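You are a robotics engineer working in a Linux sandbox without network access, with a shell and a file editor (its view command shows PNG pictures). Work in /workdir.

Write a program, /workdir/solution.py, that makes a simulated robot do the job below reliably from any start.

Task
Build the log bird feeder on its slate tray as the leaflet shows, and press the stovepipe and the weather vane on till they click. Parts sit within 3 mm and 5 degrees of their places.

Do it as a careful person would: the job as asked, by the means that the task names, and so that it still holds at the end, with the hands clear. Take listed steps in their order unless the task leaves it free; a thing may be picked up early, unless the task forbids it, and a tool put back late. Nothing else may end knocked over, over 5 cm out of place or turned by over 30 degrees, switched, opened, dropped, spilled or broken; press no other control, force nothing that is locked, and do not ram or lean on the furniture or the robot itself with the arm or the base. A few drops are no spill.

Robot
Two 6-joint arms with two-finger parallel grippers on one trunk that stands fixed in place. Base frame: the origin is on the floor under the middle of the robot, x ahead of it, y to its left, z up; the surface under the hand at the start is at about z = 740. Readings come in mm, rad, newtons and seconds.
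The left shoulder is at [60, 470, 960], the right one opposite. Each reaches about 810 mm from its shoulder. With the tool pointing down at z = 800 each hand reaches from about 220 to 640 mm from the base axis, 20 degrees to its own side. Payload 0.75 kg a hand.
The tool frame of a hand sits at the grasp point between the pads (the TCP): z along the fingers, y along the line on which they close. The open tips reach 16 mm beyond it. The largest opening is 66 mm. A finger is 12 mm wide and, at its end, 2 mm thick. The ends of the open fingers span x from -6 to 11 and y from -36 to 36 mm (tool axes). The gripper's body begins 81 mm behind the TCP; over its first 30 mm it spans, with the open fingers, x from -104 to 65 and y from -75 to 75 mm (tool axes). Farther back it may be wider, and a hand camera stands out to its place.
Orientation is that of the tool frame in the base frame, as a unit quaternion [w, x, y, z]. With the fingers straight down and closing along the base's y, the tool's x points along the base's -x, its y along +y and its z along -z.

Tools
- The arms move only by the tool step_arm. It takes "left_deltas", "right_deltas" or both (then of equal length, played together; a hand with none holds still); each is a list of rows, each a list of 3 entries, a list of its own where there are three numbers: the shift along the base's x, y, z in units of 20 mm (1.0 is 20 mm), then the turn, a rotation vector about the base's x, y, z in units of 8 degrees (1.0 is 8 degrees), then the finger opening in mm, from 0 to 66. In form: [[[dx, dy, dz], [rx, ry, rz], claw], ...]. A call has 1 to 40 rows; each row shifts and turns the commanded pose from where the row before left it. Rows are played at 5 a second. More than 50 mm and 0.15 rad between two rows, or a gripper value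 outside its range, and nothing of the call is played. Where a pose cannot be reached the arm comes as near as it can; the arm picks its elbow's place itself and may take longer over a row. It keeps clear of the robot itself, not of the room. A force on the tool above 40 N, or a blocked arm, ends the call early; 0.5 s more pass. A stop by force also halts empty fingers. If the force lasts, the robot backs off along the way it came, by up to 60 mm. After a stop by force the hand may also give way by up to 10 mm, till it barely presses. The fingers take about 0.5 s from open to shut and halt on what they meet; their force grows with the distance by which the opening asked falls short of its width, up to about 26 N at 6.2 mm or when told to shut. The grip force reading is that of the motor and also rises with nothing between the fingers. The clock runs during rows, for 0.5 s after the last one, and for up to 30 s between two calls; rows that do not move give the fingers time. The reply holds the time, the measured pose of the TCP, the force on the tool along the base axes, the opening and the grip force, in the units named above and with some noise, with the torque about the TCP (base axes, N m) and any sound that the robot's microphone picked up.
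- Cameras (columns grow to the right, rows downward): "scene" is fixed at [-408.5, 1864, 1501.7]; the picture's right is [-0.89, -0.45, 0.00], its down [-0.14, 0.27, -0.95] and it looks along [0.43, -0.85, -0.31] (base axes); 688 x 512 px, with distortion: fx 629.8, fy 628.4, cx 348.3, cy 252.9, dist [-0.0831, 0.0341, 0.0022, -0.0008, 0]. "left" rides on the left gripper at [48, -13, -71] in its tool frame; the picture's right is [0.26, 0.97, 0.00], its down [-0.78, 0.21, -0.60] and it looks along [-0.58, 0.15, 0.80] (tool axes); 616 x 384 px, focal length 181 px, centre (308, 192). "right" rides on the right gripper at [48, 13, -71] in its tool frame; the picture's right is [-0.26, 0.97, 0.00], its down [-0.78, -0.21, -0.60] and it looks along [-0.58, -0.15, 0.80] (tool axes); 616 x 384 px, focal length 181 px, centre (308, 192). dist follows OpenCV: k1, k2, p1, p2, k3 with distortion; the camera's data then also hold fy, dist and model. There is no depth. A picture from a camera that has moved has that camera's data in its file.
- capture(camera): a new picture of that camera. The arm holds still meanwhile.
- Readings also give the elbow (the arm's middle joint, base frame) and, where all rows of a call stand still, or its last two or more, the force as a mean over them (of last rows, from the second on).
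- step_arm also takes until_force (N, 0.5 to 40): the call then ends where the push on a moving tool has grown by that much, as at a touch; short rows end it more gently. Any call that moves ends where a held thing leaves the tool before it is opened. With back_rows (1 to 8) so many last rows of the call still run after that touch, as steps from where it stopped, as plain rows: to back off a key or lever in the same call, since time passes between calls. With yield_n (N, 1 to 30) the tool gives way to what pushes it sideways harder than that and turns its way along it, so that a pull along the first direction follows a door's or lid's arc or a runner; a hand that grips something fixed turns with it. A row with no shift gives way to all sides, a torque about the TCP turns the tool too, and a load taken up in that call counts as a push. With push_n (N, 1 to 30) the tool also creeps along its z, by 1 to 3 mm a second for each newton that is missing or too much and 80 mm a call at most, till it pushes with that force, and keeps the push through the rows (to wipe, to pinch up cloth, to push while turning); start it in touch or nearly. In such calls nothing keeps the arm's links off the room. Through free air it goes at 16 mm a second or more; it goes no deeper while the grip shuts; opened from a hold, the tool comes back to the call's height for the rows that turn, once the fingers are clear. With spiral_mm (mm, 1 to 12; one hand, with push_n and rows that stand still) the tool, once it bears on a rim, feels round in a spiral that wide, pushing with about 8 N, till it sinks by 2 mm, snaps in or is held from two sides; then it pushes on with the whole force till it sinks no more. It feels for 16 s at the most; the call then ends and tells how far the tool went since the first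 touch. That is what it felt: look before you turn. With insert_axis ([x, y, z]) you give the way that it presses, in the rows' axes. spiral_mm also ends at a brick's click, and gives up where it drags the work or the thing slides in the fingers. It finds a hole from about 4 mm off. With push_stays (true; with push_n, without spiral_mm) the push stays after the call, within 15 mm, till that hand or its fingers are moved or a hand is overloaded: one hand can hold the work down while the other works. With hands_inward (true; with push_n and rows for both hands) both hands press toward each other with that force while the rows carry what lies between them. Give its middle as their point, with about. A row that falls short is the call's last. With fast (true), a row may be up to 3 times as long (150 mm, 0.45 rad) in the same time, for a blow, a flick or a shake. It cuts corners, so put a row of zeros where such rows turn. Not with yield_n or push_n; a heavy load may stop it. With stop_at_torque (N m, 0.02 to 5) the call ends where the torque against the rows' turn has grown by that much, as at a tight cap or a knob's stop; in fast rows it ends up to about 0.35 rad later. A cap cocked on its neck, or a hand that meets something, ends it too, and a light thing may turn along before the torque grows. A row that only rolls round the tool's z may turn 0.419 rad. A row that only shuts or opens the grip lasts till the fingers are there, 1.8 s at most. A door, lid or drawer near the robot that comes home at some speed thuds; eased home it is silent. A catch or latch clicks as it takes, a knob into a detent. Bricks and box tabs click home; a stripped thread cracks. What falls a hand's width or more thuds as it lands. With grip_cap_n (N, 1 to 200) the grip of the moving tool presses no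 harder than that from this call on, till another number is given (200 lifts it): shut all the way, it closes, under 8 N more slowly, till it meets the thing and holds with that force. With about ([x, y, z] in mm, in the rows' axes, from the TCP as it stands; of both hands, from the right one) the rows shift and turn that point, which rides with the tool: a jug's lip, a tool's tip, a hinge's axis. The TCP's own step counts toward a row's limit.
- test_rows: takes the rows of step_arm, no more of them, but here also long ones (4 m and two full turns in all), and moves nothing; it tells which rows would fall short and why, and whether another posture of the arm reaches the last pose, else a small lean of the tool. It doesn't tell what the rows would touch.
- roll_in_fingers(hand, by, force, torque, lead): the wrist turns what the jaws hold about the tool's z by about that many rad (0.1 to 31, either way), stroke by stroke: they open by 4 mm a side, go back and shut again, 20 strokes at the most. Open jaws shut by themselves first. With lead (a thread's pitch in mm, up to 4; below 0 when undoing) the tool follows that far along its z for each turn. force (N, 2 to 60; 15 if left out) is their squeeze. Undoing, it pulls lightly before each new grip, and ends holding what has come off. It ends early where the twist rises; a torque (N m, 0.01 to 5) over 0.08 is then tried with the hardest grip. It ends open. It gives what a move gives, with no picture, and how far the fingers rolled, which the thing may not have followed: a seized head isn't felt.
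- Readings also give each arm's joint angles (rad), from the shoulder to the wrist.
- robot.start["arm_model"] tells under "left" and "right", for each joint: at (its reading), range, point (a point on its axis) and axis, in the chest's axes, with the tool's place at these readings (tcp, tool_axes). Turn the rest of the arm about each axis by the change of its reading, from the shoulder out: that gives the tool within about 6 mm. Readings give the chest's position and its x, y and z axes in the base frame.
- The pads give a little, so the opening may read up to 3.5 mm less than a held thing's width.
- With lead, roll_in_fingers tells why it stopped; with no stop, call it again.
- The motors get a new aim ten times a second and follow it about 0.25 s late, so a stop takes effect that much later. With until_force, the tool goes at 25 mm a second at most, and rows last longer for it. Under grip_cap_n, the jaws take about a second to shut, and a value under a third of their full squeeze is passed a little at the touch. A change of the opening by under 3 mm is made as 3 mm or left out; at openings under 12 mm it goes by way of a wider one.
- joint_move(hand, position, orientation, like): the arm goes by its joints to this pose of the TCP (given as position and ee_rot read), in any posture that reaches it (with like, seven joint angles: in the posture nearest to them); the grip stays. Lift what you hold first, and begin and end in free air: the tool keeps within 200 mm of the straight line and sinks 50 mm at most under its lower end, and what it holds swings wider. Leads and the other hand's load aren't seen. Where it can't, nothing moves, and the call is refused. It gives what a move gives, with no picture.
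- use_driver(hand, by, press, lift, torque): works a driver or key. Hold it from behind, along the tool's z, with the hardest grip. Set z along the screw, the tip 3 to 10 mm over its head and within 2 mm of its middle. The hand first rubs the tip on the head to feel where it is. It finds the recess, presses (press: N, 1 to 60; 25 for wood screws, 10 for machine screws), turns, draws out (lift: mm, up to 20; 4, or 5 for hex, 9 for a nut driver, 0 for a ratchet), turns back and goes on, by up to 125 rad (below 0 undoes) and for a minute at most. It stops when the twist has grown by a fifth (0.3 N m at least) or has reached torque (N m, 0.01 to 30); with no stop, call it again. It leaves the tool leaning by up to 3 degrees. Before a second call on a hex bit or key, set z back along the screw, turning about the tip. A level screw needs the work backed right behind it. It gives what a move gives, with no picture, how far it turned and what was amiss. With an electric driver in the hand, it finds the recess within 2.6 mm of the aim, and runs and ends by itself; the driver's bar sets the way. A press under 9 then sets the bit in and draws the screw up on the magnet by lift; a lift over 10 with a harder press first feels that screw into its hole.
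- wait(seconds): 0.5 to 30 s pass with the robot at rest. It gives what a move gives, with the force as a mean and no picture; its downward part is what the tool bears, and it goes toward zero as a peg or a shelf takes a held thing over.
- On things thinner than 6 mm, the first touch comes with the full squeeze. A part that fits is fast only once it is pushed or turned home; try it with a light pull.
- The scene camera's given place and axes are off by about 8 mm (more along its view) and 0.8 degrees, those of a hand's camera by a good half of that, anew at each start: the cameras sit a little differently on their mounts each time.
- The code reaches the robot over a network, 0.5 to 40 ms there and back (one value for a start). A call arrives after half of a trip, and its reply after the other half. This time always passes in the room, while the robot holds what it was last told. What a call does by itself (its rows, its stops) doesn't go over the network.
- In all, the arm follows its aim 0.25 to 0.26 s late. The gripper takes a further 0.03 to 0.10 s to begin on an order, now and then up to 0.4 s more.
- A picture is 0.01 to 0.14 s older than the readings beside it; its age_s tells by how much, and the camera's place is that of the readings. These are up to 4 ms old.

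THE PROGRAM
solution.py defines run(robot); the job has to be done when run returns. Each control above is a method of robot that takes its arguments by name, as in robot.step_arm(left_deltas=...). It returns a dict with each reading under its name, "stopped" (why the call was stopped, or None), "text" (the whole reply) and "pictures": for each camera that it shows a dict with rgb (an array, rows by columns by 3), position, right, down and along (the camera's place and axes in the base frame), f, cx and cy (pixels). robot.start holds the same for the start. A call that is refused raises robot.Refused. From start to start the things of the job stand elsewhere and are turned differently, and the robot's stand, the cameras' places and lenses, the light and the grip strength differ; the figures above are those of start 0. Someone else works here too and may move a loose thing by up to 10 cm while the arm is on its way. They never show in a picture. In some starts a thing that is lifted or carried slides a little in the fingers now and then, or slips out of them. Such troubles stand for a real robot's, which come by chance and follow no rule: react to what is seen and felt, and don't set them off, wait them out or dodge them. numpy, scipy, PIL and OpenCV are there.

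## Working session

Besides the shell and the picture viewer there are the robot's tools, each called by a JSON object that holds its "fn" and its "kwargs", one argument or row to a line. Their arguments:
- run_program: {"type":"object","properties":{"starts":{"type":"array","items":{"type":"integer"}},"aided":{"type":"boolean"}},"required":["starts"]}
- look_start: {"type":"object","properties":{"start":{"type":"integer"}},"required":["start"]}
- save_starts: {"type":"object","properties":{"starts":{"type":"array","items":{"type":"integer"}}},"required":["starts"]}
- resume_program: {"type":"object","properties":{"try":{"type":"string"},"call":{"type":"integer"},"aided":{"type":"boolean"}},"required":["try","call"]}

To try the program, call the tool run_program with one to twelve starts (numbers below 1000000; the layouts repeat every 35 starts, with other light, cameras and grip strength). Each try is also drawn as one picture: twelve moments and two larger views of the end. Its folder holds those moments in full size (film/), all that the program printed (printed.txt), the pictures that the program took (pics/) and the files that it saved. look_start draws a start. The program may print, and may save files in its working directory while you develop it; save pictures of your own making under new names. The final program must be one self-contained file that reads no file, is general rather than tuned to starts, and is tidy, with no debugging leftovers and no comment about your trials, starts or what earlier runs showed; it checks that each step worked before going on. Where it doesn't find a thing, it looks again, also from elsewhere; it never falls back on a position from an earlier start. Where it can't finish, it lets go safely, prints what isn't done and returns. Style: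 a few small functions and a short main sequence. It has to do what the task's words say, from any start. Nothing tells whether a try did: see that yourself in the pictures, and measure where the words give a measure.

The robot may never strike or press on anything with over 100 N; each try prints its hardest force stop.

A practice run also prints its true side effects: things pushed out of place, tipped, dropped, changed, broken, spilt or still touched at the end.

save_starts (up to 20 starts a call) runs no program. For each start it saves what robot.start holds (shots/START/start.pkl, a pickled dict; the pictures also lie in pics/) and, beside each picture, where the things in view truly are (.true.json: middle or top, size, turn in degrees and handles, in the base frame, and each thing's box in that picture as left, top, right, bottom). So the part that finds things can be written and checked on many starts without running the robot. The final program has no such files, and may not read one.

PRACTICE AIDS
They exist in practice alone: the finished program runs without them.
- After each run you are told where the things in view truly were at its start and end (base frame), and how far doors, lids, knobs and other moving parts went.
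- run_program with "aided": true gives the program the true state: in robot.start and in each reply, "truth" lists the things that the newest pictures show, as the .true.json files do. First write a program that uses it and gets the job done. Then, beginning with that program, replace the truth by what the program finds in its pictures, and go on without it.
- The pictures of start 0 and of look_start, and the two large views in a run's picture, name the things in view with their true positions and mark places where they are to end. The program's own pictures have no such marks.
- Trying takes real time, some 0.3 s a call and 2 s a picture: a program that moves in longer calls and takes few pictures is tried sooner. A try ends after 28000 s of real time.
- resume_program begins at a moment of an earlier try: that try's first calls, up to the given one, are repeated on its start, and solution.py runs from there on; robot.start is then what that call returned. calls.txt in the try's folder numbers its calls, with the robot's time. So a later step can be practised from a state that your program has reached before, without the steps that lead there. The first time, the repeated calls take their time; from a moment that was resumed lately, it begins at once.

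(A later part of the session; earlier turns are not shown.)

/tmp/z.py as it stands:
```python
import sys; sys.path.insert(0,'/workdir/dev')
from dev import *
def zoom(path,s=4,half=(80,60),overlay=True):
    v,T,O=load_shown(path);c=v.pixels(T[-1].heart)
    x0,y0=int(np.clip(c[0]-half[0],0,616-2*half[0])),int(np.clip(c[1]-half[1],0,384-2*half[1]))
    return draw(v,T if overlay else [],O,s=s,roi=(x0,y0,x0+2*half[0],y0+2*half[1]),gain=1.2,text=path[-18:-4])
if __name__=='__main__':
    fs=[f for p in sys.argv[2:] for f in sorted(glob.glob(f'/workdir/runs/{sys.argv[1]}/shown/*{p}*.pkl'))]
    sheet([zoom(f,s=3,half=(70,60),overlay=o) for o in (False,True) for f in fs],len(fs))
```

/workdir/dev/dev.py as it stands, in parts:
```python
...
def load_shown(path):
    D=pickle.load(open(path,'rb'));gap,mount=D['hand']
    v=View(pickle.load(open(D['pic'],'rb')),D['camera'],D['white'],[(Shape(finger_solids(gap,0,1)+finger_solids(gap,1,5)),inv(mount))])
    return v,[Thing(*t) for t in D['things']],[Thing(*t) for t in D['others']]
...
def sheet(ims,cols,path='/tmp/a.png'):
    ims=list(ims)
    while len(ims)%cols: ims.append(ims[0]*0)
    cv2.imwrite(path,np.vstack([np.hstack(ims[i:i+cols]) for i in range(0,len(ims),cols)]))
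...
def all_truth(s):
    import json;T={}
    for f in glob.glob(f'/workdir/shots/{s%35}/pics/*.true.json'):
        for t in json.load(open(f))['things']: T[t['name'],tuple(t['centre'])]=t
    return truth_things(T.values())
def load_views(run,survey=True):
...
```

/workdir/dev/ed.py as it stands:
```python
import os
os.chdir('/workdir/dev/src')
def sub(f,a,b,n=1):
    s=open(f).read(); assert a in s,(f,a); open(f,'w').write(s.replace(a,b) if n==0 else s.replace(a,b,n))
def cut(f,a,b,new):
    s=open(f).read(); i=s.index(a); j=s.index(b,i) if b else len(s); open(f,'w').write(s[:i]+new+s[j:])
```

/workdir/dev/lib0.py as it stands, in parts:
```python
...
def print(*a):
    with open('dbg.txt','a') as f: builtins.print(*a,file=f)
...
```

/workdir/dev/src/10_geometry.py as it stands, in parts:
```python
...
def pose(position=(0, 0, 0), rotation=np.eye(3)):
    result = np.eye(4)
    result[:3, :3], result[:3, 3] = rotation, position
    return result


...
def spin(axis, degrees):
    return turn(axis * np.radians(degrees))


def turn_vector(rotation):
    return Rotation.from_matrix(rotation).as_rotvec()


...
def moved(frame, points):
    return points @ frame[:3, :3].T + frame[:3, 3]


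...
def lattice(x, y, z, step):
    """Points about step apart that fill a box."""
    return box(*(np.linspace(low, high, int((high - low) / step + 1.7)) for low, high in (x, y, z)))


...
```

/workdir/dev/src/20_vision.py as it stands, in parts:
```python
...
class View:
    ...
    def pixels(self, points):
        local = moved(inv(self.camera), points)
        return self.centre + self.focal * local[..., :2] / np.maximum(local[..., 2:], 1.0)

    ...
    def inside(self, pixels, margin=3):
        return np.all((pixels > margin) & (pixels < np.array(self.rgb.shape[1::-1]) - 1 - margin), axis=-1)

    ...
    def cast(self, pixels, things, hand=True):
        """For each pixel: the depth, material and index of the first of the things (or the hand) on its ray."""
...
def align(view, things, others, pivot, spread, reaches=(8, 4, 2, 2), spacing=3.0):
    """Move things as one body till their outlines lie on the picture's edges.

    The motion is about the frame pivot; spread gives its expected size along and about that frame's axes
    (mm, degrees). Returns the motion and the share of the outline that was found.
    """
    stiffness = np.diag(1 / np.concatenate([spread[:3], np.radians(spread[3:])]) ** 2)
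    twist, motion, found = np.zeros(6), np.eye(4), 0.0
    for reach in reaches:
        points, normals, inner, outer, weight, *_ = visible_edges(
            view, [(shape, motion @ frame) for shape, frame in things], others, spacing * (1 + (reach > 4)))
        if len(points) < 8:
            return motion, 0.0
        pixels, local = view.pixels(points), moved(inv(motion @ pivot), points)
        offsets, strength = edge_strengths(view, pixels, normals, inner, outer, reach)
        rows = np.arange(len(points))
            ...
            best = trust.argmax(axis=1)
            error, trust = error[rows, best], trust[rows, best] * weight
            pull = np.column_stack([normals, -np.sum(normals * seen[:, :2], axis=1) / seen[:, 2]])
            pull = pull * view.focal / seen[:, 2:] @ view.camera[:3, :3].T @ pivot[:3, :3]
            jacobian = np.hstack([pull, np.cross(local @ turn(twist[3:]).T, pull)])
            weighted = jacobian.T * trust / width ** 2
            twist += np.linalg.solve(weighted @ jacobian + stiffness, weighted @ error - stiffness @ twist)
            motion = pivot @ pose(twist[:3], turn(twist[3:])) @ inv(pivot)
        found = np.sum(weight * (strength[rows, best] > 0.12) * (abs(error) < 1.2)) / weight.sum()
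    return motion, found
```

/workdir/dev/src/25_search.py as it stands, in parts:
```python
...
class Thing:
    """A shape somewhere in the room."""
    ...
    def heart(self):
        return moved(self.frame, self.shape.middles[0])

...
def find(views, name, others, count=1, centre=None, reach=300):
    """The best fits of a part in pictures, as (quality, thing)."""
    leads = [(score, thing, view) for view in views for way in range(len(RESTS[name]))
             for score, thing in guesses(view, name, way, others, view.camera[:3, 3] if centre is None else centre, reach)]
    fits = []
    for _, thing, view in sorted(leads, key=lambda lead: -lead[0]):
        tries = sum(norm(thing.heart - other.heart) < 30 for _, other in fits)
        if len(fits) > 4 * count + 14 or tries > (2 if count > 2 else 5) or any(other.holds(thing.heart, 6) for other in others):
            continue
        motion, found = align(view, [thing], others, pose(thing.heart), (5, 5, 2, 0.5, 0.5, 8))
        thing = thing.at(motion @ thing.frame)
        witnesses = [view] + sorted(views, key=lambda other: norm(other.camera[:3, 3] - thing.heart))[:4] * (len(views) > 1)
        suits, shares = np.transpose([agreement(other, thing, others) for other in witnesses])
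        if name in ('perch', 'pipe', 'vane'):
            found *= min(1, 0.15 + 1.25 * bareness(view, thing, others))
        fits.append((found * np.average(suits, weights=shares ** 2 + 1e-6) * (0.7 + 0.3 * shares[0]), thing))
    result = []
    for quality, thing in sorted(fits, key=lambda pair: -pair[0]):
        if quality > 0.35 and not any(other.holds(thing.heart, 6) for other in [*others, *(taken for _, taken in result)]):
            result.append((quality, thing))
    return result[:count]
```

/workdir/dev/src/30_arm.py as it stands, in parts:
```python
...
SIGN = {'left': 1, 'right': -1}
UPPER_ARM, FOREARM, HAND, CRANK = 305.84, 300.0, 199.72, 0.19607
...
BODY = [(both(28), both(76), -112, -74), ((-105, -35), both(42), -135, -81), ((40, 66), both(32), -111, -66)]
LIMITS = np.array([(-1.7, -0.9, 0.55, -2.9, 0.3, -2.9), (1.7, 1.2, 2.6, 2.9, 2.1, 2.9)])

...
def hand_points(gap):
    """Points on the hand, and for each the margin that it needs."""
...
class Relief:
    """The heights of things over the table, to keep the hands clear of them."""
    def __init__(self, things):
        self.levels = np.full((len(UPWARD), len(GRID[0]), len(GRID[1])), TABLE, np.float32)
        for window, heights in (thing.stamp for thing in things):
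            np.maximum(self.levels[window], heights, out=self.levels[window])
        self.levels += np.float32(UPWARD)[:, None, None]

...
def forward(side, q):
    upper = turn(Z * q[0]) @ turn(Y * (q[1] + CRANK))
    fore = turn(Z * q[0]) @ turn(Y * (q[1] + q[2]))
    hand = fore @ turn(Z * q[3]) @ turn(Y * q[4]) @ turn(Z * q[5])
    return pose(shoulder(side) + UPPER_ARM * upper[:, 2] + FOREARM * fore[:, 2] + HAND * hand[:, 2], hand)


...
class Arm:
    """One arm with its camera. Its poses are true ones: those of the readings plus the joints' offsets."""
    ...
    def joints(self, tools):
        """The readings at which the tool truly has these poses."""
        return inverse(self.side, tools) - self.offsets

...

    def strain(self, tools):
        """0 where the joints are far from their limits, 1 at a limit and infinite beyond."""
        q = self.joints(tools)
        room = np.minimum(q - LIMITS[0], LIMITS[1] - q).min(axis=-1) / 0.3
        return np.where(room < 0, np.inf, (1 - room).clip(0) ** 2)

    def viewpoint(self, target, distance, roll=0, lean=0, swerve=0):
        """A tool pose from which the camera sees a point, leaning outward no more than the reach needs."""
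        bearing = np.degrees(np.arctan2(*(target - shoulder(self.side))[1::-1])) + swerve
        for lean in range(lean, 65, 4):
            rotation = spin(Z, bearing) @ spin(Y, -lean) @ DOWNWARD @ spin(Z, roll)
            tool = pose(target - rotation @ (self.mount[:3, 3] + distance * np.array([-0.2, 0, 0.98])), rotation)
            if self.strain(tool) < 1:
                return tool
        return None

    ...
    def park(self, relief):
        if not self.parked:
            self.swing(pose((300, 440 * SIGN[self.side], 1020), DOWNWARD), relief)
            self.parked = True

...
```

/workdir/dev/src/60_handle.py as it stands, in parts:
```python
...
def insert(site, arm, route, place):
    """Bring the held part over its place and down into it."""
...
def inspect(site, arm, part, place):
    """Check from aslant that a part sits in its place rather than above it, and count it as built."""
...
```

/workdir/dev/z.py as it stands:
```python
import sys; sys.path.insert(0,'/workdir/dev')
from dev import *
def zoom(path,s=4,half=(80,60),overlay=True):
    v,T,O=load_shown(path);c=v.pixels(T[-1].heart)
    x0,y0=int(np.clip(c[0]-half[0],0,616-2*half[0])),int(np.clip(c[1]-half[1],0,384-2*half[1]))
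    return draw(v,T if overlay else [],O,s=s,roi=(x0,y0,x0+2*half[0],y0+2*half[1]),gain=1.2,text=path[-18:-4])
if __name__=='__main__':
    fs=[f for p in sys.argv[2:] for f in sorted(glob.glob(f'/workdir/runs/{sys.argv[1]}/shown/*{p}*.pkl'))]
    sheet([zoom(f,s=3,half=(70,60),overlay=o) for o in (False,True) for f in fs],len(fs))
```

```bash
cd /workdir/runs; cat > /workdir/dev/lg.sh <<'E'
#!/bin/bash
# lg.sh run [from-step] [lines]
sed -n "/^STEP ${2:-0} /,\$p" /workdir/runs/$1/dbg.txt | grep -v "settle\|thread [0-9]\|lower\|^    load\|^    sight" | cut -c1-130 | head -${3:-40}
E
chmod +x /workdir/dev/lg.sh; /workdir/dev/lg.sh 020_start0 0 200 | tail -n +55 | head -36;  for r in 020_start15 020_start10; do echo == $r; /workdir/dev/lg.sh $r 0 70; done
```

```text
    inspect (0.55 0.60 0.48 0.47 0.60) [-0.0 0.1 -0.0 -0.0 -0.0 -0.0] [-3.6 -0.5 3.9 0.1 0.9 -0.3]
STEP 1 perch call 212 t 391 cpu 43
  start perch [642.5 -123.4 746.3] left cost inf grasp 0.0 direct
  start perch [642.5 -123.4 746.3] right cost 9.6 grasp 4.2 staged
  start green gable [591.7 -194.3 751.2] right cost 6.9 grasp 0.2 staged
    look 0.75 [-0.5 0.8 0.3 -0.1 0.1 0.1]
    gap 11.00 [1.2 0.1 0.1 -0.1 0.4 -0.0]
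  stage [338.7 -138.9 751.8] -169.18
  start perch [642.5 -123.4 746.3] right cost 10.7 grasp 3.3 staged
    look 0.81 [-0.7 -0.2 -1.3 0.2 -0.2 0.6]
  SETBACK the perch has moved
  start perch [642.7 -124.2 745.0] right cost 10.9 grasp 4.1 staged
    look 0.61 [-1.0 0.6 1.0 -0.0 0.3 -0.5]
    gap 11.90 [-1.2 -1.2 -0.7 0.2 -0.2 -0.1]
  stage [283.0 -0.3 746.0] 94.72
      [239] right hand out of reach, approached as far as the arm can=row 2 (row 2: the arm would meet the robot's body; short by 
  SETBACK a pose was out of reach
  stage [283.0 -0.3 746.0] 94.72
      [244] right hand out of reach, approached as far as the arm can=row 5 (row 5: the arm would meet the robot's body; short by 
  SETBACK a pose was out of reach
  stage [283.0 -0.3 746.0] 94.72
      [249] right hand out of reach, approached as far as the arm can=row 5 (row 5: the arm would meet the robot's body; short by 
  SETBACK a pose was out of reach
  stage [283.0 -0.3 746.0] 94.72
      [254] right hand out of reach, approached as far as the arm can=row 4 (row 4: the arm would meet the robot's body; short by 
  SETBACK a pose was out of reach
  stage [283.0 -0.3 746.0] 94.72
      [259] right hand out of reach, approached as far as the arm can=row 6 (row 6: the arm would meet the robot's body; short by 
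  SETBACK a pose was out of reach
  stage [283.0 -0.3 746.0] 94.72
      [264] right hand out of reach, approached as far as the arm can=row 3 (row 3: the arm would meet the robot's body; short by 
  SETBACK a pose was out of reach
  stage [283.0 -0.3 746.0] 94.72
      [269] right hand out of reach, approached as far as the arm can=row 5 (row 5: the arm would meet the robot's body; short by 
  SETBACK a pose was out of reach
  stage [283.0 -0.3 746.0] 94.72
== 020_start15
STEP 0 perch call 69 t 141 cpu 21
  start perch [251.9 -35.5 744.5] right cost 0.0 grasp 0.0 direct
    look 0.86 [-0.8 -0.9 -3.5 0.1 -0.1 0.1]
    gap 10.80 [-1.3 -0.2 -3.6 0.1 -0.4 0.2]
      cradle [1.1 -0.7 12.8 -0.2 9.4 0.2]
      cradle [6.8 1.6 2.8 0.1 -0.5 0.4]
    inspect (0.26 0.39 0.39 0.54 0.95) [-0.0 0.2 -0.0 -0.0 -0.0 -0.0] [6.7 1.7 6.4 0.6 0.1 1.4]
  SETBACK the perch does not sit in its place
  start perch [468.9 -239.7 783.2] right cost 0.0 grasp 0.0 direct
    look 0.95 [-0.0 0.3 0.5 -0.1 -0.2 -1.0]
    gap 10.80 [-0.3 1.1 -0.0 -0.0 -0.2 -0.5]
      cradle [1.7 0.5 12.0 -0.1 9.6 0.4]
      cradle [2.3 1.2 3.6 -0.0 -0.1 0.2]
    inspect (0.85 0.83 0.77 0.79 0.83) [0.0 0.3 -0.1 0.0 0.0 0.0] [1.6 0.5 5.5 0.1 0.5 0.4]
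STEP 1 perch call 104 t 212 cpu 25
  start perch [289.0 -252.1 744.3] right cost 1.0 grasp 0.1 direct
    look 0.88 [-2.1 -1.3 -0.5 0.1 -0.3 -0.6]
    gap 10.80 [-2.6 -4.3 -2.5 -0.0 -0.9 0.0]
      cradle [-3.8 2.9 16.2 0.7 -9.2 0.1]
      cradle [-2.6 2.0 2.5 0.5 -0.3 -0.2]
    inspect (0.26 0.27 0.61 0.24 0.74) [0.0 -0.1 0.0 0.0 0.0 0.0] [3.4 0.1 3.1 0.5 -2.7 0.4]
  SETBACK the perch does not sit in its place
  start perch [455.7 -53.1 778.4] right cost 0.7 grasp 0.2 direct
    look 0.94 [0.2 1.0 2.2 -0.1 -0.0 0.1]
    gap 10.80 [0.2 -1.6 0.2 0.2 0.1 -0.1]
      cradle [-2.4 2.5 15.3 0.7 -9.4 -0.3]
      cradle [-1.8 2.4 3.6 0.3 -0.5 -0.2]
    inspect (0.27 0.25 0.75 0.29 0.78) [0.0 -0.1 0.0 0.0 0.0 0.0] [2.4 0.1 3.9 0.4 -2.8 -0.2]
  SETBACK the perch does not sit in its place
  start perch [456.5 -52.7 779.1] right cost 0.7 grasp 0.2 direct
    look 0.97 [-0.0 1.0 2.2 -0.1 0.0 0.4]
    gap 10.80 [-0.6 -1.2 0.2 0.3 0.0 -0.1]
      cradle [-3.9 1.8 14.2 0.6 -9.0 0.1]
      cradle [-3.8 1.9 2.0 0.4 -0.5 0.1]
    inspect (0.32 0.36 0.65 0.26 0.79) [0.0 -0.2 0.0 0.0 0.0 0.0] [4.2 0.6 3.7 0.5 -2.7 0.6]
  SETBACK the perch does not sit in its place
  start perch [454.9 -54.1 779.0] right cost 0.7 grasp 0.2 direct
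    look 0.96 [0.1 1.0 1.2 -0.1 0.0 0.2]
    gap 10.80 [-1.0 -1.0 -0.0 0.0 -0.1 -0.0]
      cradle [-1.1 0.1 16.3 0.6 -9.5 -0.3]
      cradle [0.1 -0.4 3.7 0.3 -0.8 0.1]
    inspect (0.40 0.49 0.54 0.31 0.64) [-0.0 -0.2 0.0 -0.0 0.0 0.0] [0.3 3.4 8.4 0.4 0.7 -1.2]
  SETBACK the perch does not sit in its place
  start perch [457.9 -55.7 784.4] right cost 0.6 grasp 0.2 direct
    look 0.87 [3.7 -2.3 3.3 -0.1 0.2 1.3]
    gap 10.80 [-1.1 -0.7 -0.2 0.3 -0.0 0.2]
      cradle [-4.5 1.5 14.7 0.5 -9.3 0.2]
      cradle [-4.3 1.2 5.2 0.5 -0.6 -0.0]
    inspect (0.75 0.31 0.54 0.11 0.66) [-0.0 0.1 -0.0 0.0 0.0 0.0] [3.9 3.4 4.1 -1.0 -0.5 0.8]
STEP 2 long log call 191 t 386 cpu 31
  start long log [253.1 208.4 750.3] right cost 7.0 grasp 2.3 direct
    look 0.70 [0.8 0.3 0.4 0.1 0.1 -0.1]
      [194] right hand out of reach, approached as far as the arm can=row 5 (row 5: the arm would meet the robot's body; short by 
  SETBACK a pose was out of reach
  start long log [253.0 209.2 750.7] right cost 7.0 grasp 2.3 direct
    look 0.81 [-0.0 -0.0 -0.1 0.1 0.0 -0.0]
      [200] right hand out of reach, approached as far as the arm can=row 6 (row 6: the arm would meet the robot's body; short by 
  SETBACK a pose was out of reach
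  start long log [253.0 209.2 750.6] right cost 7.0 grasp 2.3 direct
    look 0.89 [0.4 0.1 -1.3 0.1 0.6 -0.1]
      [206] right hand out of reach, approached as far as the arm can=row 6 (row 6: the arm would meet the robot's body; short by 
  SETBACK a pose was out of reach
  start long log [253.0 209.6 749.3] right cost 7.1 grasp 2.3 direct
    look 0.88 [0.1 -0.3 -0.2 0.1 0.3 -0.1]
      [212] right hand out of reach, approached as far as the arm can=row 6 (row 6: the arm would meet the robot's body; short by 
  SETBACK a pose was out of reach
  start long log [253.3 209.6 749.1] right cost 7.2 grasp 2.3 direct
    look 0.88 [-0.3 -0.1 -0.1 0.1 0.0 0.1]
      [218] right hand out of reach, approached as far as the arm can=row 6 (row 6: the arm would meet the robot's body; short by 
  SETBACK a pose was out of reach
== 020_start10
STEP 0 perch call 64 t 134 cpu 21
  start perch [310.7 -149.2 744.4] right cost 1.0 grasp 0.1 direct
    look 0.87 [0.8 0.3 2.5 -0.2 0.5 0.2]
    gap 10.90 [-1.2 0.2 -0.5 0.1 0.0 0.1]
      cradle [3.3 -0.5 11.2 -0.2 9.0 0.4]
      cradle [3.0 0.5 1.8 0.3 -0.2 -0.2]
    inspect (0.63 0.63 0.60 0.62 0.85) [0.0 -0.2 0.0 0.0 -0.0 -0.0] [0.0 -3.5 8.8 0.3 -0.5 0.1]
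  SETBACK the perch does not sit in its place
  start perch [455.8 -99.1 782.8] right cost 104.0 grasp 0.0 staged
  start perch [455.8 -99.1 782.8] right cost 104.0 grasp 0.0 staged
    lost perch [588.0 -82.1 746.4]
  SETBACK no perch can be reached
   search perch 1 ((0.49 (587.00 -82.00)))
  start perch [455.8 -99.1 782.8] right cost 104.0 grasp 0.0 staged
  start perch [455.8 -99.1 782.8] right cost 104.0 grasp 0.0 staged
    lost perch [455.8 -99.1 782.8]
  SETBACK no perch can be reached
   search perch 1 ((0.42 (320.00 161.00)) (0.41 (570.00 46.00)))
  start perch [586.9 -82.0 744.3] right cost 7.8 grasp 2.1 direct
    look 0.95 [0.6 0.4 0.2 0.0 -0.0 -0.5]
    gap 10.90 [0.8 -0.2 -0.1 -0.2 0.3 -0.0]
      cradle [3.1 0.2 14.1 0.1 8.8 -0.1]
      cradle [4.7 4.2 12.1 1.0 -0.7 0.4]
    inspect (0.28 0.29 0.21 0.29 0.88) [0.0 -0.0 0.0 -0.0 0.0 0.0] [3.7 10.0 9.1 1.2 1.3 0.5]
  SETBACK the perch does not sit in its place
  start perch [459.5 -88.8 787.3] right cost 104.0 grasp 0.0 staged
  start perch [320.1 161.1 746.1] left cost 104.0 grasp 0.0 staged
    lost perch [320.1 161.1 746.1]
  SETBACK no perch can be reached
   search perch 1 ((0.62 (372.00 162.00)) (0.55 (570.00 44.00)))
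  start perch [459.5 -88.8 787.3] right cost 104.0 grasp 0.0 staged
  start perch [459.5 -88.8 787.3] right cost 104.0 grasp 0.0 staged
    lost perch [459.5 -88.8 787.3]
  SETBACK no perch can be reached
   search perch 1 ((0.44 (573.00 77.00)) (0.31 (321.00 167.00)))
  start perch [573.3 76.6 746.6] left cost 7.5 grasp 2.2 staged
    look 0.03 [-0.6 -2.1 0.1 -0.0 0.0 -1.1]
    lost perch [573.3 76.6 746.6]
  SETBACK the perch is not where it was
   search perch 1 ((0.79 (499.00 -140.00)) (0.66 (425.00 -137.00)))
  start perch [499.1 -139.8 746.9] right cost 0.3 grasp 0.1 direct
    look 0.01 [0.0 2.5 -0.1 0.0 0.0 -0.5]
    lost perch [499.1 -139.8 746.9]
  SETBACK the perch is not where it was
   search perch 1 ()
   search perch 1 ((0.37 (576.00 22.00)))
  start perch [371.6 161.7 746.1] left cost 10.3 grasp 5.1 staged
    look 0.23 [-0.6 6.5 0.7 0.0 -0.0 0.8]
    refound perch [323.3 234.1 745.9] 0.43
    lost perch [371.6 161.7 746.1]
  SETBACK the perch is not where it was
   search perch 1 ((0.65 (621.00 9.00)) (0.54 (432.00 187.00)))
  start perch [576.3 22.0 746.1] left cost 12.4 grasp 6.4 staged
    look 0.16 [0.2 -3.2 0.2 -0.0 -0.0 -0.7]
    refound perch [541.4 148.9 745.9] 0.37
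    lost perch [576.3 22.0 746.1]
  SETBACK the perch is not where it was
   search perch 1 ((0.62 (428.00 -128.00)) (0.37 (693.00 248.00)))
  start perch [427.5 -127.5 747.8] right cost 4.0 grasp 2.0 direct
    look 0.07 [-1.4 11.7 -0.1 0.0 0.0 2.3]
    lost perch [427.5 -127.5 747.8]
  SETBACK the perch is not where it was
   search perch 1 ((0.31 (571.00 93.00)) (0.30 (569.00 14.00)))
  start perch [571.4 93.1 746.4] left cost 6.9 grasp 2.2 staged
    look 0.10 [1.6 -6.8 0.1 -0.0 -0.0 -3.7]
    lost perch [571.4 93.1 746.4]
  SETBACK the perch is not where it was
   search perch 1 ((0.49 (424.00 -138.00)) (0.52 (694.00 245.00)))
  start perch [693.7 245.3 746.3] left cost 9.9 grasp 4.1 staged
    look 0.24 [-0.9 -3.1 0.4 -0.0 0.0 2.2]
```

```bash
cd /workdir; grep -h "out of reach, app" runs/020_start*/dbg.txt | cut -c1-330 | sed -n '1p;12p'; cat > /tmp/t.py <<'E'
import sys; sys.path.insert(0,'/workdir/dev')
from z import *
fs=sorted(glob.glob('/workdir/runs/020_start10/shown/*inspect.pkl'))[:1]+sorted(glob.glob('/workdir/runs/020_start15/shown/*inspect.pkl'))[:4]+sorted(glob.glob('/workdir/runs/020_start0/shown/*inspect.pkl'))[:3]
sheet([zoom(f,s=2.2,half=(70,70),overlay=False) for f in fs]+[zoom(f,s=2.2,half=(70,70)) for f in fs[:4]],4)
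E
python /tmp/t.py
```

```text
      [239] right hand out of reach, approached as far as the arm can=row 2 (row 2: the arm would meet the robot's body; short by 4.0 mm and 0.0 rad)
      [294] right hand out of reach, approached as far as the arm can=row 7 (row 7: the arm would meet the robot's body; short by 3.0 mm and 0.0 rad)
```

View /tmp/a.png

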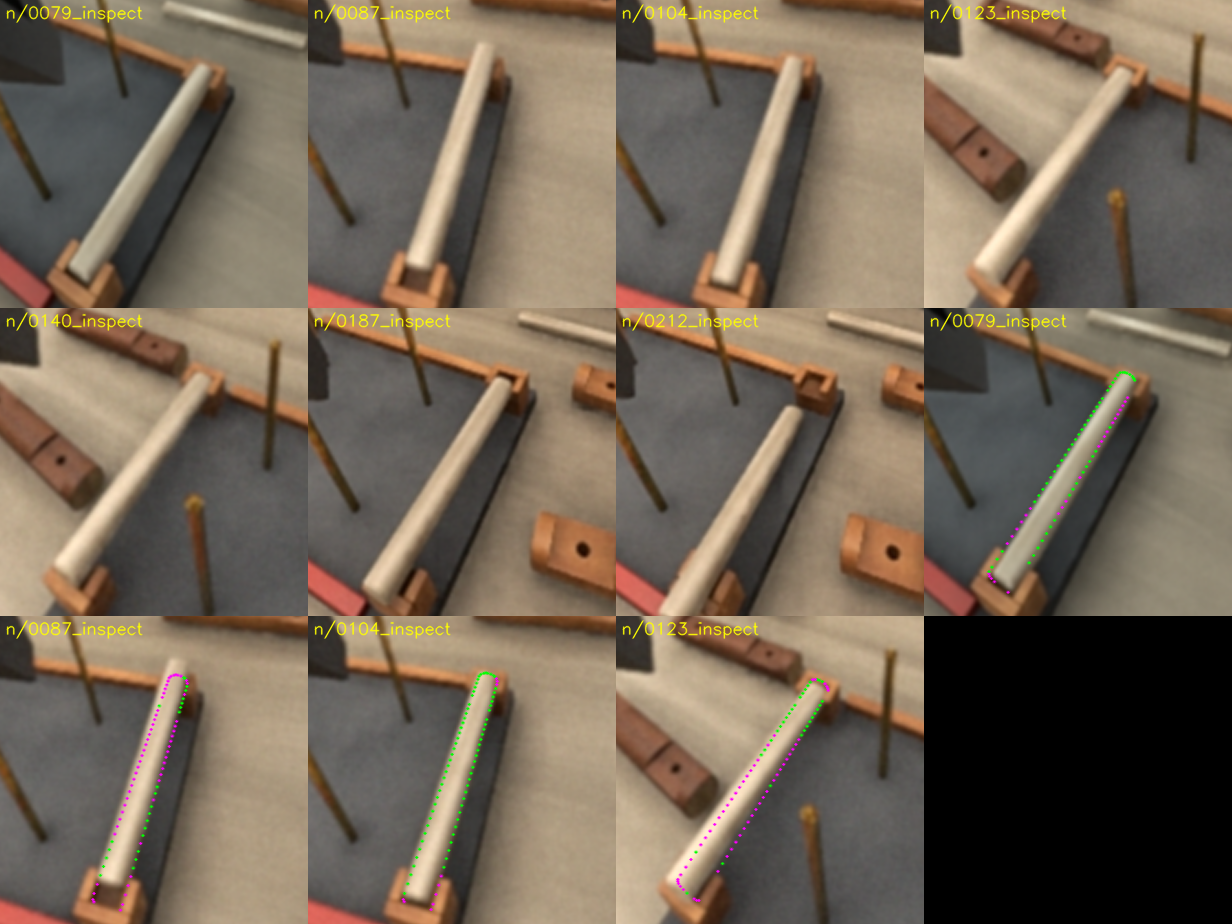

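```bash
cd /workdir; cat > solution.py <<'E'
import sys; sys.path.insert(0,'/workdir/dev')
from dev import *
def run(robot):
    rng=np.random.default_rng(0);out=[]
    arms=[Arm(robot,s) for s in SIGN]
    for A in arms[::-1]: A.park(Relief([]))
    for A in arms:
        n=0;cur=forward(A.side,A.aim)
        while n<330:
            p=np.array([rng.uniform(200,360),rng.uniform(-300,560)*SIGN[A.side],rng.choice([750,750,800,880])])
            T=pose(p,spin(Z,rng.uniform(0,360))@spin(X,rng.uniform(-20,20))@spin(Y,rng.uniform(-50,50))@DOWNWARD)
            if np.isinf(A.strain(T)): continue
            if (T[0,3]-200*T[0,2])>300 and rng.random()<.8: continue
            P=[cur]+[forward(A.side,q) for q in np.linspace(A.aim,A.joints(T),7)[1:]]
            rows=[[((b[:3,3]-a[:3,3])/20).tolist(),(np.degrees(turn_vector(b[:3,:3]@a[:3,:3].T))/8).tolist(),40.] for a,b in zip(P,P[1:])]
            r=robot.test_rows(**{A.side+'_deltas':rows});n+=1
            out.append((A.side,P,r['text']))
    pickle.dump(out,open('probe.pkl','wb'))
E
```

```text
(no output)
```

{"fn": "run_program", "kwargs": {
  "starts": [1]
}}

```text
start 1: the program ran to its end; ended at 14 s after 664 calls; force stops 0; side effects: none; picture: runs/021_start1/film.png
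truly, at the start (base frame, mm): birch perch middle [304.0, -19.0, 746.0], turned 81.0 degrees; birch perch middle [363.0, 27.0, 746.0], turned -98.0 degrees; long log middle [322.0, 413.0, 752.0], turned -92.0 degrees; long log middle [363.0, 368.0, 752.0], turned -91.0 degrees; short log middle [313.0, 170.0, 752.0], turned 69.0 degrees; short log middle [385.0, 188.0, 752.0], turned -83.0 degrees; long log middle [434.0, 352.0, 752.0], turned -79.0 degrees; long log middle [546.0, 338.0, 752.0], turned -74.0 degrees; short log middle [485.0, 204.0, 752.0], turned -89.0 degrees; short log middle [637.0, 48.0, 752.0], turned -117.0 degrees; long log middle [713.0, 271.0, 752.0], turned 84.0 degrees; long log middle [638.0, 418.0, 752.0], turned 94.0 degrees; short log middle [565.0, 188.0, 752.0], turned 88.0 degrees; short log middle [618.0, 264.0, 752.0], turned -78.0 degrees; red gable middle [510.0, -197.0, 789.0], turned -88.0 degrees; green gable middle [580.0, -247.0, 789.0], turned -84.0 degrees
truly, at the end (base frame, mm): birch perch middle [304.0, -19.0, 746.0], turned 81.0 degrees; birch perch middle [363.0, 27.0, 746.0], turned -98.0 degrees; long log middle [322.0, 413.0, 752.0], turned -92.0 degrees; long log middle [363.0, 368.0, 752.0], turned -91.0 degrees; short log middle [313.0, 170.0, 752.0], turned 69.0 degrees; short log middle [385.0, 188.0, 752.0], turned -83.0 degrees; long log middle [434.0, 352.0, 752.0], turned -79.0 degrees; long log middle [546.0, 338.0, 752.0], turned -74.0 degrees; short log middle [485.0, 204.0, 752.0], turned -89.0 degrees; short log middle [637.0, 48.0, 752.0], turned -117.0 degrees; long log middle [713.0, 271.0, 752.0], turned 84.0 degrees; long log middle [638.0, 418.0, 752.0], turned 94.0 degrees; short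 log middle [565.0, 188.0, 752.0], turned 88.0 degrees; short log middle [618.0, 264.0, 752.0], turned -78.0 degrees; red gable middle [510.0, -197.0, 789.0], turned -88.0 degrees; green gable middle [580.0, -247.0, 789.0], turned -84.0 degrees
```

```bash
cd /workdir; cat > /tmp/t.py <<'E'
import sys; sys.path.insert(0,'/workdir/dev')
from dev import *
import re
D=pickle.load(open('runs/021_start1/probe.pkl','rb'))
print(Counter(re.sub(r'[-\d.]+','#',t)[:150] for _,_,t in D).most_common(5))
bad=[(s,P,t) for s,P,t in D if 'body' in t or 'meet' in t]
print(len(bad),bad[0][2][:500])
for s,P,t in bad[:40]:
    T=P[-1];w=T[:3,3]-200*T[:3,2];pts=moved(T,hand_points(40)[0]);i=pts[:,0].argmin()
    print(s[0],T[:3,3].round(),w.round(),pts[i].round(),re.findall(r'short by ([\d.]+)',t))
E
python /tmp/t.py
```

```text
[('every row is in reach', 488), ("right hand would fall short: row # (row #: the arm would meet the robot's body; short by # mm and # rad; no clear posture reaches the last pose from h", 86), ("left hand would fall short: row # (row #: the arm would meet the robot's body; short by # mm and # rad; no clear posture reaches the last pose from he", 75), ("right hand would fall short: row #, # (row #: the arm would meet the robot's body; short by # mm and # rad; no clear posture reaches the last pose fro", 6), ("left hand would fall short: row #, # (row #: the arm would meet the robot's body; short by # mm and # rad; no clear posture reaches the last pose from", 3)]
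172 left hand would fall short: row 6 (row 6: the arm would meet the robot's body; short by 34.0 mm and 0.314 rad; no clear posture reaches the last pose from here)
l [200. 437. 800.] [221. 315. 957.] [128. 380. 859.] ['34.0']
l [280.  66. 800.] [144.   4. 933.] [ 92.  -3. 930.] ['37.0']
l [261.  70. 750.] [191.  44. 935.] [151.  15. 954.] ['13.0']
l [223. 276. 750.] [278. 396. 900.] [166. 340. 818.] ['10.0']
l [282. 416. 750.] [224. 289. 893.] [155. 299. 783.] ['3.0']
l [ 225. -106.  750.] [163. -56. 934.] [ 115. -102.  834.] ['61.0']
l [247. 212. 750.] [245. 311. 924.] [167. 250. 856.] ['19.0']
l [207. 175. 750.] [220. 315. 893.] [132. 239. 798.] ['4.0']
l [218. 149. 750.] [ 95. 147. 908.] [ 48. 175. 789.] ['22.0']
l [254. 230. 750.] [169. 190. 927.] [123. 203. 947.] ['14.0']
l [221. -36. 750.] [241. -54. 948.] [148. -43. 832.] ['26.0']
l [217. 209. 750.] [215. 150. 941.] [138. 199. 863.] ['39.0']
l [259. 127. 800.] [213. 269. 932.] [156. 181. 875.] ['21.0']
l [201.  52. 750.] [146.  81. 940.] [ 55.  72. 847.] ['54.0']
l [ 246. -178.  750.] [209. -95. 929.] [ 146. -130.  833.] ['32.0']
l [ 215. -135.  750.] [ 96. -54. 889.] [ 50. -68. 908.] ['92.0']
l [205. 154. 750.] [223.  84. 937.] [135. 103. 817.] ['48.0']
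l [201. -34. 750.] [189. -51. 949.] [ 82. -65. 876.] ['19.0']
l [215. 122. 750.] [102. 155. 912.] [ 54. 139. 925.] ['89.0']
l [240. -46. 800.] [113.  12. 943.] [ 61.   6. 948.] ['92.0']
l [240. -19. 750.] [270. -81. 938.] [175. -70. 823.] ['4.0']
l [201. 329. 750.] [254. 185. 878.] [144. 251. 801.] ['40.0']
l [265. 123. 750.] [215. 148. 942.] [161. 112. 841.] ['7.0']
l [209. 294. 750.] [233. 263. 946.] [126. 216. 831.] ['41.0']
l [226. 246. 750.] [242. 329. 931.] [151. 277. 824.] ['34.0']
l [201. 115. 750.] [121. 109. 933.] [ 43. 117. 829.] ['74.0']
l [296. 305. 750.] [231. 272. 936.] [145. 289. 840.] ['30.0']
l [208. 268. 750.] [245. 313. 941.] [150. 270. 830.] ['27.0']
l [208.  57. 750.] [140.  31. 936.] [ 93.  18. 955.] ['64.0']
l [208. 253. 750.] [318. 192. 905.] [182. 281. 884.] ['8.0']
l [207.  82. 750.] [245.  59. 945.] [154.  42. 823.] ['15.0']
l [213. 104. 750.] [267. 181. 927.] [155. 150. 831.] ['25.0']
l [207.  86. 750.] [222.  87. 949.] [133.  75. 830.] ['44.0']
l [239. 280. 750.] [260. 162. 911.] [166. 230. 815.] ['9.0']
l [214. 331. 750.] [261. 291. 940.] [160. 346. 844.] ['17.0']
l [208. 160. 750.] [187. 130. 947.] [ 97. 198. 881.] ['43.0']
l [224.  97. 750.] [169. 125. 940.] [ 80.  92. 851.] ['52.0']
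l [283. 223. 750.] [174. 197. 915.] [118. 188. 798.] ['82.0']
l [223. 111. 800.] [213.  15. 975.] [141.  82. 908.] ['10.0']
l [257. 218. 750.] [222. 137. 930.] [157. 178. 837.] ['19.0']
```

```bash
cd /workdir; cat > /tmp/t.py <<'E'
import sys; sys.path.insert(0,'/workdir/dev')
from dev import *
D=pickle.load(open('runs/021_start1/probe.pkl','rb'))
bad=np.array(['meet' in t for _,_,t in D]);pts,mg=hand_points(40)
P=np.array([moved(p[-1],pts) for _,p,_ in D]);x,y,z=P[...,0],P[...,1],P[...,2]
R=[]
for xb,zt,xm,ym in product(range(170,215,5),range(820,920,10),range(100,220,20),range(60,220,30)):
    pred=((x<xb)&(z<zt)|(x<xm)&(abs(y)<ym)).any(1);R.append(((bad&~pred).sum(),(pred&~bad).sum(),xb,zt,xm,ym))
R=np.array(R)
for m in (0,1,2,4,8,12,16): 
    r=R[R[:,0]<=m]
    if len(r): print(r[r[:,1].argmin()])
xb,zt,xm,ym=185,860,140,120
pred=((x<xb)&(z<zt)|(x<xm)&(abs(y)<ym)).any(1)
import re
for i in np.flatnonzero(bad&~pred)[:30]:
    s,p,t=D[i];T=p[-1];k=P[i,:,0].argmin();print(s[0],T[:3,3].round(),(T[:3,3]-200*T[:3,2]).round(),P[i,k].round(),pts[k].round(),re.findall(r'short by ([\d.]+)',t))
E
python /tmp/t.py
```

```text
[  0  84 185 850 100  60]
[  1  71 185 840 100  60]
[  1  71 185 840 100  60]
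[  4  48 185 830 100  60]
[  8  41 175 840 100  60]
[  9  36 180 830 100  60]
[  9  36 180 830 100  60]
```

```bash
cd /workdir; cat > /tmp/t.py <<'E'
import sys; sys.path.insert(0,'/workdir/dev')
from dev import *
D=pickle.load(open('runs/021_start1/probe.pkl','rb'))
bad=np.array(['meet' in t for _,_,t in D]);C=lattice((-100,80),(-80,80),(-240,0),10)
C=C[C[:,1]>=0]
T=np.array([p[-1] for _,p,_ in D])
W=[np.einsum('nij,pj->npi',T[:,:3,:3],C*(1,s,1))+T[:,None,:3,3] for s in (1,-1)]
for xb,zt in product((120,140,160,180),(800,820,840,860)):
    d=np.minimum(*[np.hypot((w[...,0]-xb).clip(0),(w[...,2]-zt).clip(0))+np.minimum(np.maximum(w[...,0]-xb,w[...,2]-zt),0) for w in W])
    r=d[~bad].min(0);cov=d[bad]<r;left=np.ones(bad.sum(),bool);out=[]
    for k in range(4):
        i=cov[left].sum(0).argmax();left&=~cov[:,i];out.append(f'{C[i].round().astype(int).tolist()} r{r[i]:.0f} {left.sum()}')
    print(xb,zt,' | '.join(out))
E
python /tmp/t.py
```

```text
120 800 [0, 40, -80] r97 44 | [-100, 30, -120] r63 24 | [0, 30, -30] r84 11 | [0, 0, -100] r116 7
120 820 [0, 40, -80] r91 43 | [-100, 50, -120] r46 25 | [0, 30, -20] r81 15 | [10, 80, -80] r59 9
120 840 [0, 50, -90] r78 55 | [-90, 40, -140] r51 35 | [-20, 60, -40] r59 24 | [20, 80, -90] r52 15
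120 860 [0, 50, -90] r72 65 | [-80, 40, -160] r50 43 | [40, 80, -100] r35 32 | [-60, 80, 0] r8 25
140 800 [0, 30, -80] r83 50 | [-90, 30, -100] r57 28 | [0, 30, -20] r61 13 | [0, 0, -100] r99 10
140 820 [0, 40, -80] r72 44 | [-100, 30, -110] r42 26 | [0, 30, -20] r61 14 | [30, 0, -100] r65 9
140 840 [-10, 60, -100] r54 56 | [0, 30, -20] r60 36 | [-100, 10, -130] r46 22 | [10, 80, -90] r37 13
140 860 [0, 50, -90] r52 64 | [-90, 30, -140] r32 42 | [40, 80, -90] r18 29 | [-30, 80, -40] r20 22
160 800 [0, 30, -80] r64 59 | [-90, 20, -90] r43 34 | [0, 30, -20] r41 16 | [60, 10, -50] r27 12
160 820 [0, 30, -80] r61 42 | [-90, 10, -100] r42 23 | [0, 30, -20] r41 10 | [0, 60, -80] r39 6
160 840 [-10, 60, -90] r36 52 | [0, 30, -20] r41 34 | [-20, 0, -140] r75 18 | [-90, 0, -120] r42 12
160 860 [-10, 50, -60] r32 66 | [-30, 10, -150] r61 38 | [20, 80, -90] r12 17 | [60, 30, -100] r10 11
180 800 [0, 40, -70] r37 73 | [-70, 0, -90] r50 40 | [0, 30, -10] r18 27 | [10, 10, -70] r51 20
180 820 [0, 30, -80] r42 53 | [-70, 20, -100] r32 29 | [0, 30, -30] r23 9 | [0, 50, -80] r28 6
180 840 [0, 40, -80] r30 51 | [-80, 0, -110] r31 30 | [0, 30, -20] r21 16 | [0, 70, -90] r9 9
180 860 [0, 50, -90] r18 64 | [-90, 0, -110] r11 42 | [0, 30, -20] r21 24 | [0, 80, -90] r0 13
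```

```bash
cd /workdir/dev; python - <<'E'
from ed import *
f='30_arm.py'
sub(f,'''LIMITS = ''','''BALLS = np.array([(0, 45, -80, 55), (0, -45, -80, 55), (0, 30, -20, 43), (0, -30, -20, 43), (-85, 0, -105, 52),
                  (35, 0, -95, 52), (0, 0, -150, 62)])  # around the hand: middle and radius
TRUNK_FRONT, TRUNK_TOP = 160, 820
LIMITS = ''')
cut(f,'    def strain(self','    def viewpoint','''    def strain(self, tools):
        """0 where the joints are far from their limits and the hand from the trunk, 1 at a limit, infinite beyond."""
        q = self.joints(tools)
        x, _, z = np.moveaxis(tools[..., :3, :3] @ BALLS[:, :3].T + tools[..., :3, 3:], -2, 0)
        clear = np.hypot((x - TRUNK_FRONT).clip(0), (z - TRUNK_TOP).clip(0)) - BALLS[:, 3]
        wrist = norm(tools[..., :2, 3] - HAND * tools[..., :2, 2], axis=-1)
        room = np.min([np.minimum(q - LIMITS[0], LIMITS[1] - q).min(axis=-1) / 0.3, clear.min(axis=-1) / 20, wrist / 30 - 5], axis=0)
        return np.where(room < 0, np.inf, (1 - room).clip(0) ** 2)

''')
sub(f,'''        for window, heights in (thing''','''        self.levels[:, GRID[0] < TRUNK_FRONT + 30] = TRUNK_TOP - 10
        for window, heights in (thing''')
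E
cd /workdir; cat > /tmp/t.py <<'E'
import sys; sys.path.insert(0,'/workdir/dev')
from dev import *
import re
class R: start={s+k:v for s in SIGN for k,v in (('_finger_gap',66),('_ee_rot',[0,0,1,0]),('_position',[300,0,1000]))}
A={s:Arm(R,s) for s in SIGN}
D=pickle.load(open('runs/021_start1/probe.pkl','rb'))
bad=np.array(['meet' in t for _,_,t in D]);pred=np.array([np.isinf(A[s].strain(p[-1])) for s,p,_ in D])
print((bad&~pred).sum(),(pred&~bad).sum())
for i in np.flatnonzero(bad&~pred):
    s,p,t=D[i];T=p[-1];print(s[0],T[:3,3].round(),(T[:3,3]-200*T[:3,2]).round(),T[0,:3],A[s].strain(T),re.findall(r'short by ([\d.]+)',t))
E
python /tmp/t.py
```

```text
1 22
r [238. -74. 800.] [ 235. -139.  989.] [ 0.44 -0.9   0.02] 0.5124476421876523 ['3.0']
```

```bash
cd /workdir/dev; python - <<'E'
from ed import *
sub('20_vision.py','''        found = np.sum(weight * (strength[rows, best] > 0.12) * (abs(error) < 1.2)) / weight.sum()
    return motion, found''','''    rarity = weight / (10 * (normals @ normals.T - 0.9).clip(0) @ weight + 3)
    return motion, np.average((strength[rows, best] > 0.12) & (abs(error) < 1.2), weights=rarity)''')
sub('20_vision.py',"twist, motion, found = np.zeros(6), np.eye(4), 0.0","twist, motion = np.zeros(6), np.eye(4)")
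sub('20_vision.py',"Returns the motion and the share of the outline that was found.","Returns the motion and the share of the outline that was found, with all its directions\n    counting alike.")
sub('25_search.py',"quality > 0.35 and","quality > 0.2 and")
E
cat >> dev.py <<'E'
def survey_views(run):
    "the 14 survey views of a full run, and the tray"
    if os.path.exists(f'/workdir/runs/{run}/log.pkl'): return load_views(run)
    D=pickle.load(open(f'/workdir/runs/{run}/state00.pkl','rb'))
    fs=[f for f in sorted(glob.glob(f'/workdir/runs/{run}/raw/*v.pkl')) if int(f[-9:-5])<=D['call']]
    V=[load_shown(f)[0] for f in fs];return [v for v,f in zip(V,fs) if int(f[-9:-5])>35],D['site']['built'][0][1]
E
cat > t_find.py <<'E'
import sys; sys.path.insert(0,'/workdir/dev')
from dev import *
from multiprocessing import Pool
def one(run):
    V,tray=survey_views(run);known=[Thing('tray',tray)];s=int(run.split('start')[1]);T=all_truth(s);t0=time.time();out=[]
    for name,n in KIT.items():
        R=find(V,name,known,n+1);known+=[t for q,t in R[:n]]
        for k,(q,t) in enumerate(R):
            d=min([norm(G[:2,3]-t.frame[:2,3]) for nn,G in T if nn==name]+[99])
            if 'log' in name and k<4: continue
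            out.append((name[:4]+':' if k==(4 if 'log' in name else 0) else '|' if k==n else '')+f"{q*100:.0f}"+('' if d<12 else f"<{d:.0f}>" if d<25 else f"@{t.heart[0]:.0f},{t.heart[1]:.0f}" if name in('perch','pipe') else '?' if name in ('long log','short log') else ''))
    pickle.dump([(t.name,t.frame) for t in known],open(f'/workdir/dev/layout{s%35}.pkl','wb'))
    return f"{run[4:]} {round(time.time()-t0)}s "+' '.join(out)
if __name__=='__main__':
    with Pool(2) as p: print('\n'.join(p.map(one,sys.argv[1:])))
E
cd /workdir; OMP_NUM_THREADS=1 python dev/t_find.py 016_start0 016_start15 017_start{2,3,7,10,13,16,21,30} 018_start0 020_start{0,3,10,15}
```

```text
start0 13s leaf:43 roof:65 red :73 |33 gree:73 |34 long:85 83 |37? shor:96 79 |50? perc:68 55 |51@678,-551 pipe:55@240,-280 |53@546,-359 vane:64 |31
start15 11s leaf:48 roof:92 red :76 |23 gree:77 |22 long:78 67 |34? shor:89 77 |36? perc:74 44 |39@697,-577 pipe:39@596,-297 |39@597,-543 vane:68
start2 12s leaf:66 roof:77 red :79 |27 gree:75 |26 long:93 92 |41? shor:97 96 |29? perc:79 78 |50@631,-493 pipe:93@528,-303 |41@481,-177 vane:88 |21
start3 12s leaf:54 roof:72 red :69 |28 gree:71 |31 long:92 88 |54? shor:90 86 |32? perc:78 55@358,-139 |52@356,-73 pipe:78@562,-394 |45@686,-286 vane:73 |20
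start7 13s leaf:61 roof:79 red :74 |30 gree:74 |28 long:81 77 |42? shor:90 38? |37? perc:67 57 |57@624,63 pipe:86@626,-299 |55@242,314 vane:77 |37
start10 13s leaf:48 roof:80 red :74 |33 gree:76 |35 long:55 38? |37? shor:94 91 |61? perc:90 81 |46@440,174 pipe:87@396,-395 |50@292,-170 vane:86 |31
start13 12s leaf:56 roof:83 red :78 |29 gree:80 |31 long:85 84 |41? shor:97 95 |30? perc:85 77 |50@629,-419 pipe:70@468,-320 |26@510,37 vane:88 |26
start16 12s leaf:55 roof:83 red :74 |28 gree:73 |26 long:91 88 |40? shor:95 93 |37? perc:84 58 |49@578,13 pipe:94@282,-91 |31@194,275 vane:79
start21 13s leaf:50 roof:84 red :82 |29 gree:76 |30 long:91 81 |32? shor:96 95 |34? perc:86 62 |40@414,159 pipe:86@455,-323 |40@245,-202 vane:76
start30 13s leaf:76 roof:51 red :79 |29 gree:72 |27 long:91 87 |42? shor:96 95 |37? perc:84 82 |61@370,-31 pipe:85@625,-324 |48@193,319 vane:83
start0 17s leaf:56 roof:67 red :74 |28 gree:78 |31 long:87 86 |42? shor:95 93 |46? perc:71 55 |50@679,-579 pipe:64@565,-362 |29@693,-240 vane:82 |28
start0 16s leaf:54 roof:79 red :73 |28 gree:77 |29 long:90 89 |40? shor:95 91 |37? perc:69 55@680,-580 |43 pipe:66@554,-363 |47@711,-242 vane:84 |28
start3 14s leaf:51 roof:85 red :67 |33 gree:79 |33 long:88 84 |39? shor:94 94 |32? perc:82 80 |51@355,-27 pipe:64@567,-400 |37@196,303 vane:78
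start10 14s leaf:59 roof:84 red :59 |33 gree:76 |36 long:88 69 |31? shor:97 85 |36? perc:83 78 |39@627,-567 pipe:54@393,-401 |52@191,-270 vane:84
start15 14s leaf:55 roof:89 red :73 |28 gree:76 |33 long:88 86 |42? shor:95 94 |46? perc:76 71 |33@364,71 pipe:58@597,-540 |34@194,-203 vane:76
```

```bash
cd /workdir; cat > dev/crop.py <<'E'
import sys; sys.path.insert(0,'/workdir/dev')
from dev import *
def crops(run,p,n=4,half=45,s=2.3):
    V,tray=survey_views(run);p=np.array([*p,746.]);out=[]
    for v in sorted(V,key=lambda v:norm(v.camera[:3,3]-p)):
        c=v.pixels(p)
        if v.inside(c,10) and v.cast(c[None],[])[2][0]<0 and len(out)<n:
            im=cv2.getRectSubPix(np.clip(v.rgb[...,::-1]*1.2,0,255).astype(np.uint8),(2*half,2*half),tuple(map(float,c)))
            out.append(cv2.resize(im[::-1,::-1],None,fx=s,fy=s,interpolation=cv2.INTER_CUBIC))
    return out+[np.zeros((round(2*half*s),)*2+(3,),np.uint8)]*(n-len(out))
if __name__=='__main__':
    ims=[]
    for a in sys.argv[1:]:
        run,x,y=a.split(',');ims+=crops(run,(float(x),float(y)),3)
    sheet(ims,6)
E
python dev/crop.py 020_start0,680,-580 020_start0,348,-11 017_start7,624,63 017_start2,631,-493 020_start15,597,-540 016_start15,596,-297 017_start3,358,-109 020_start10,393,-401
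```

```text
(no output)
```

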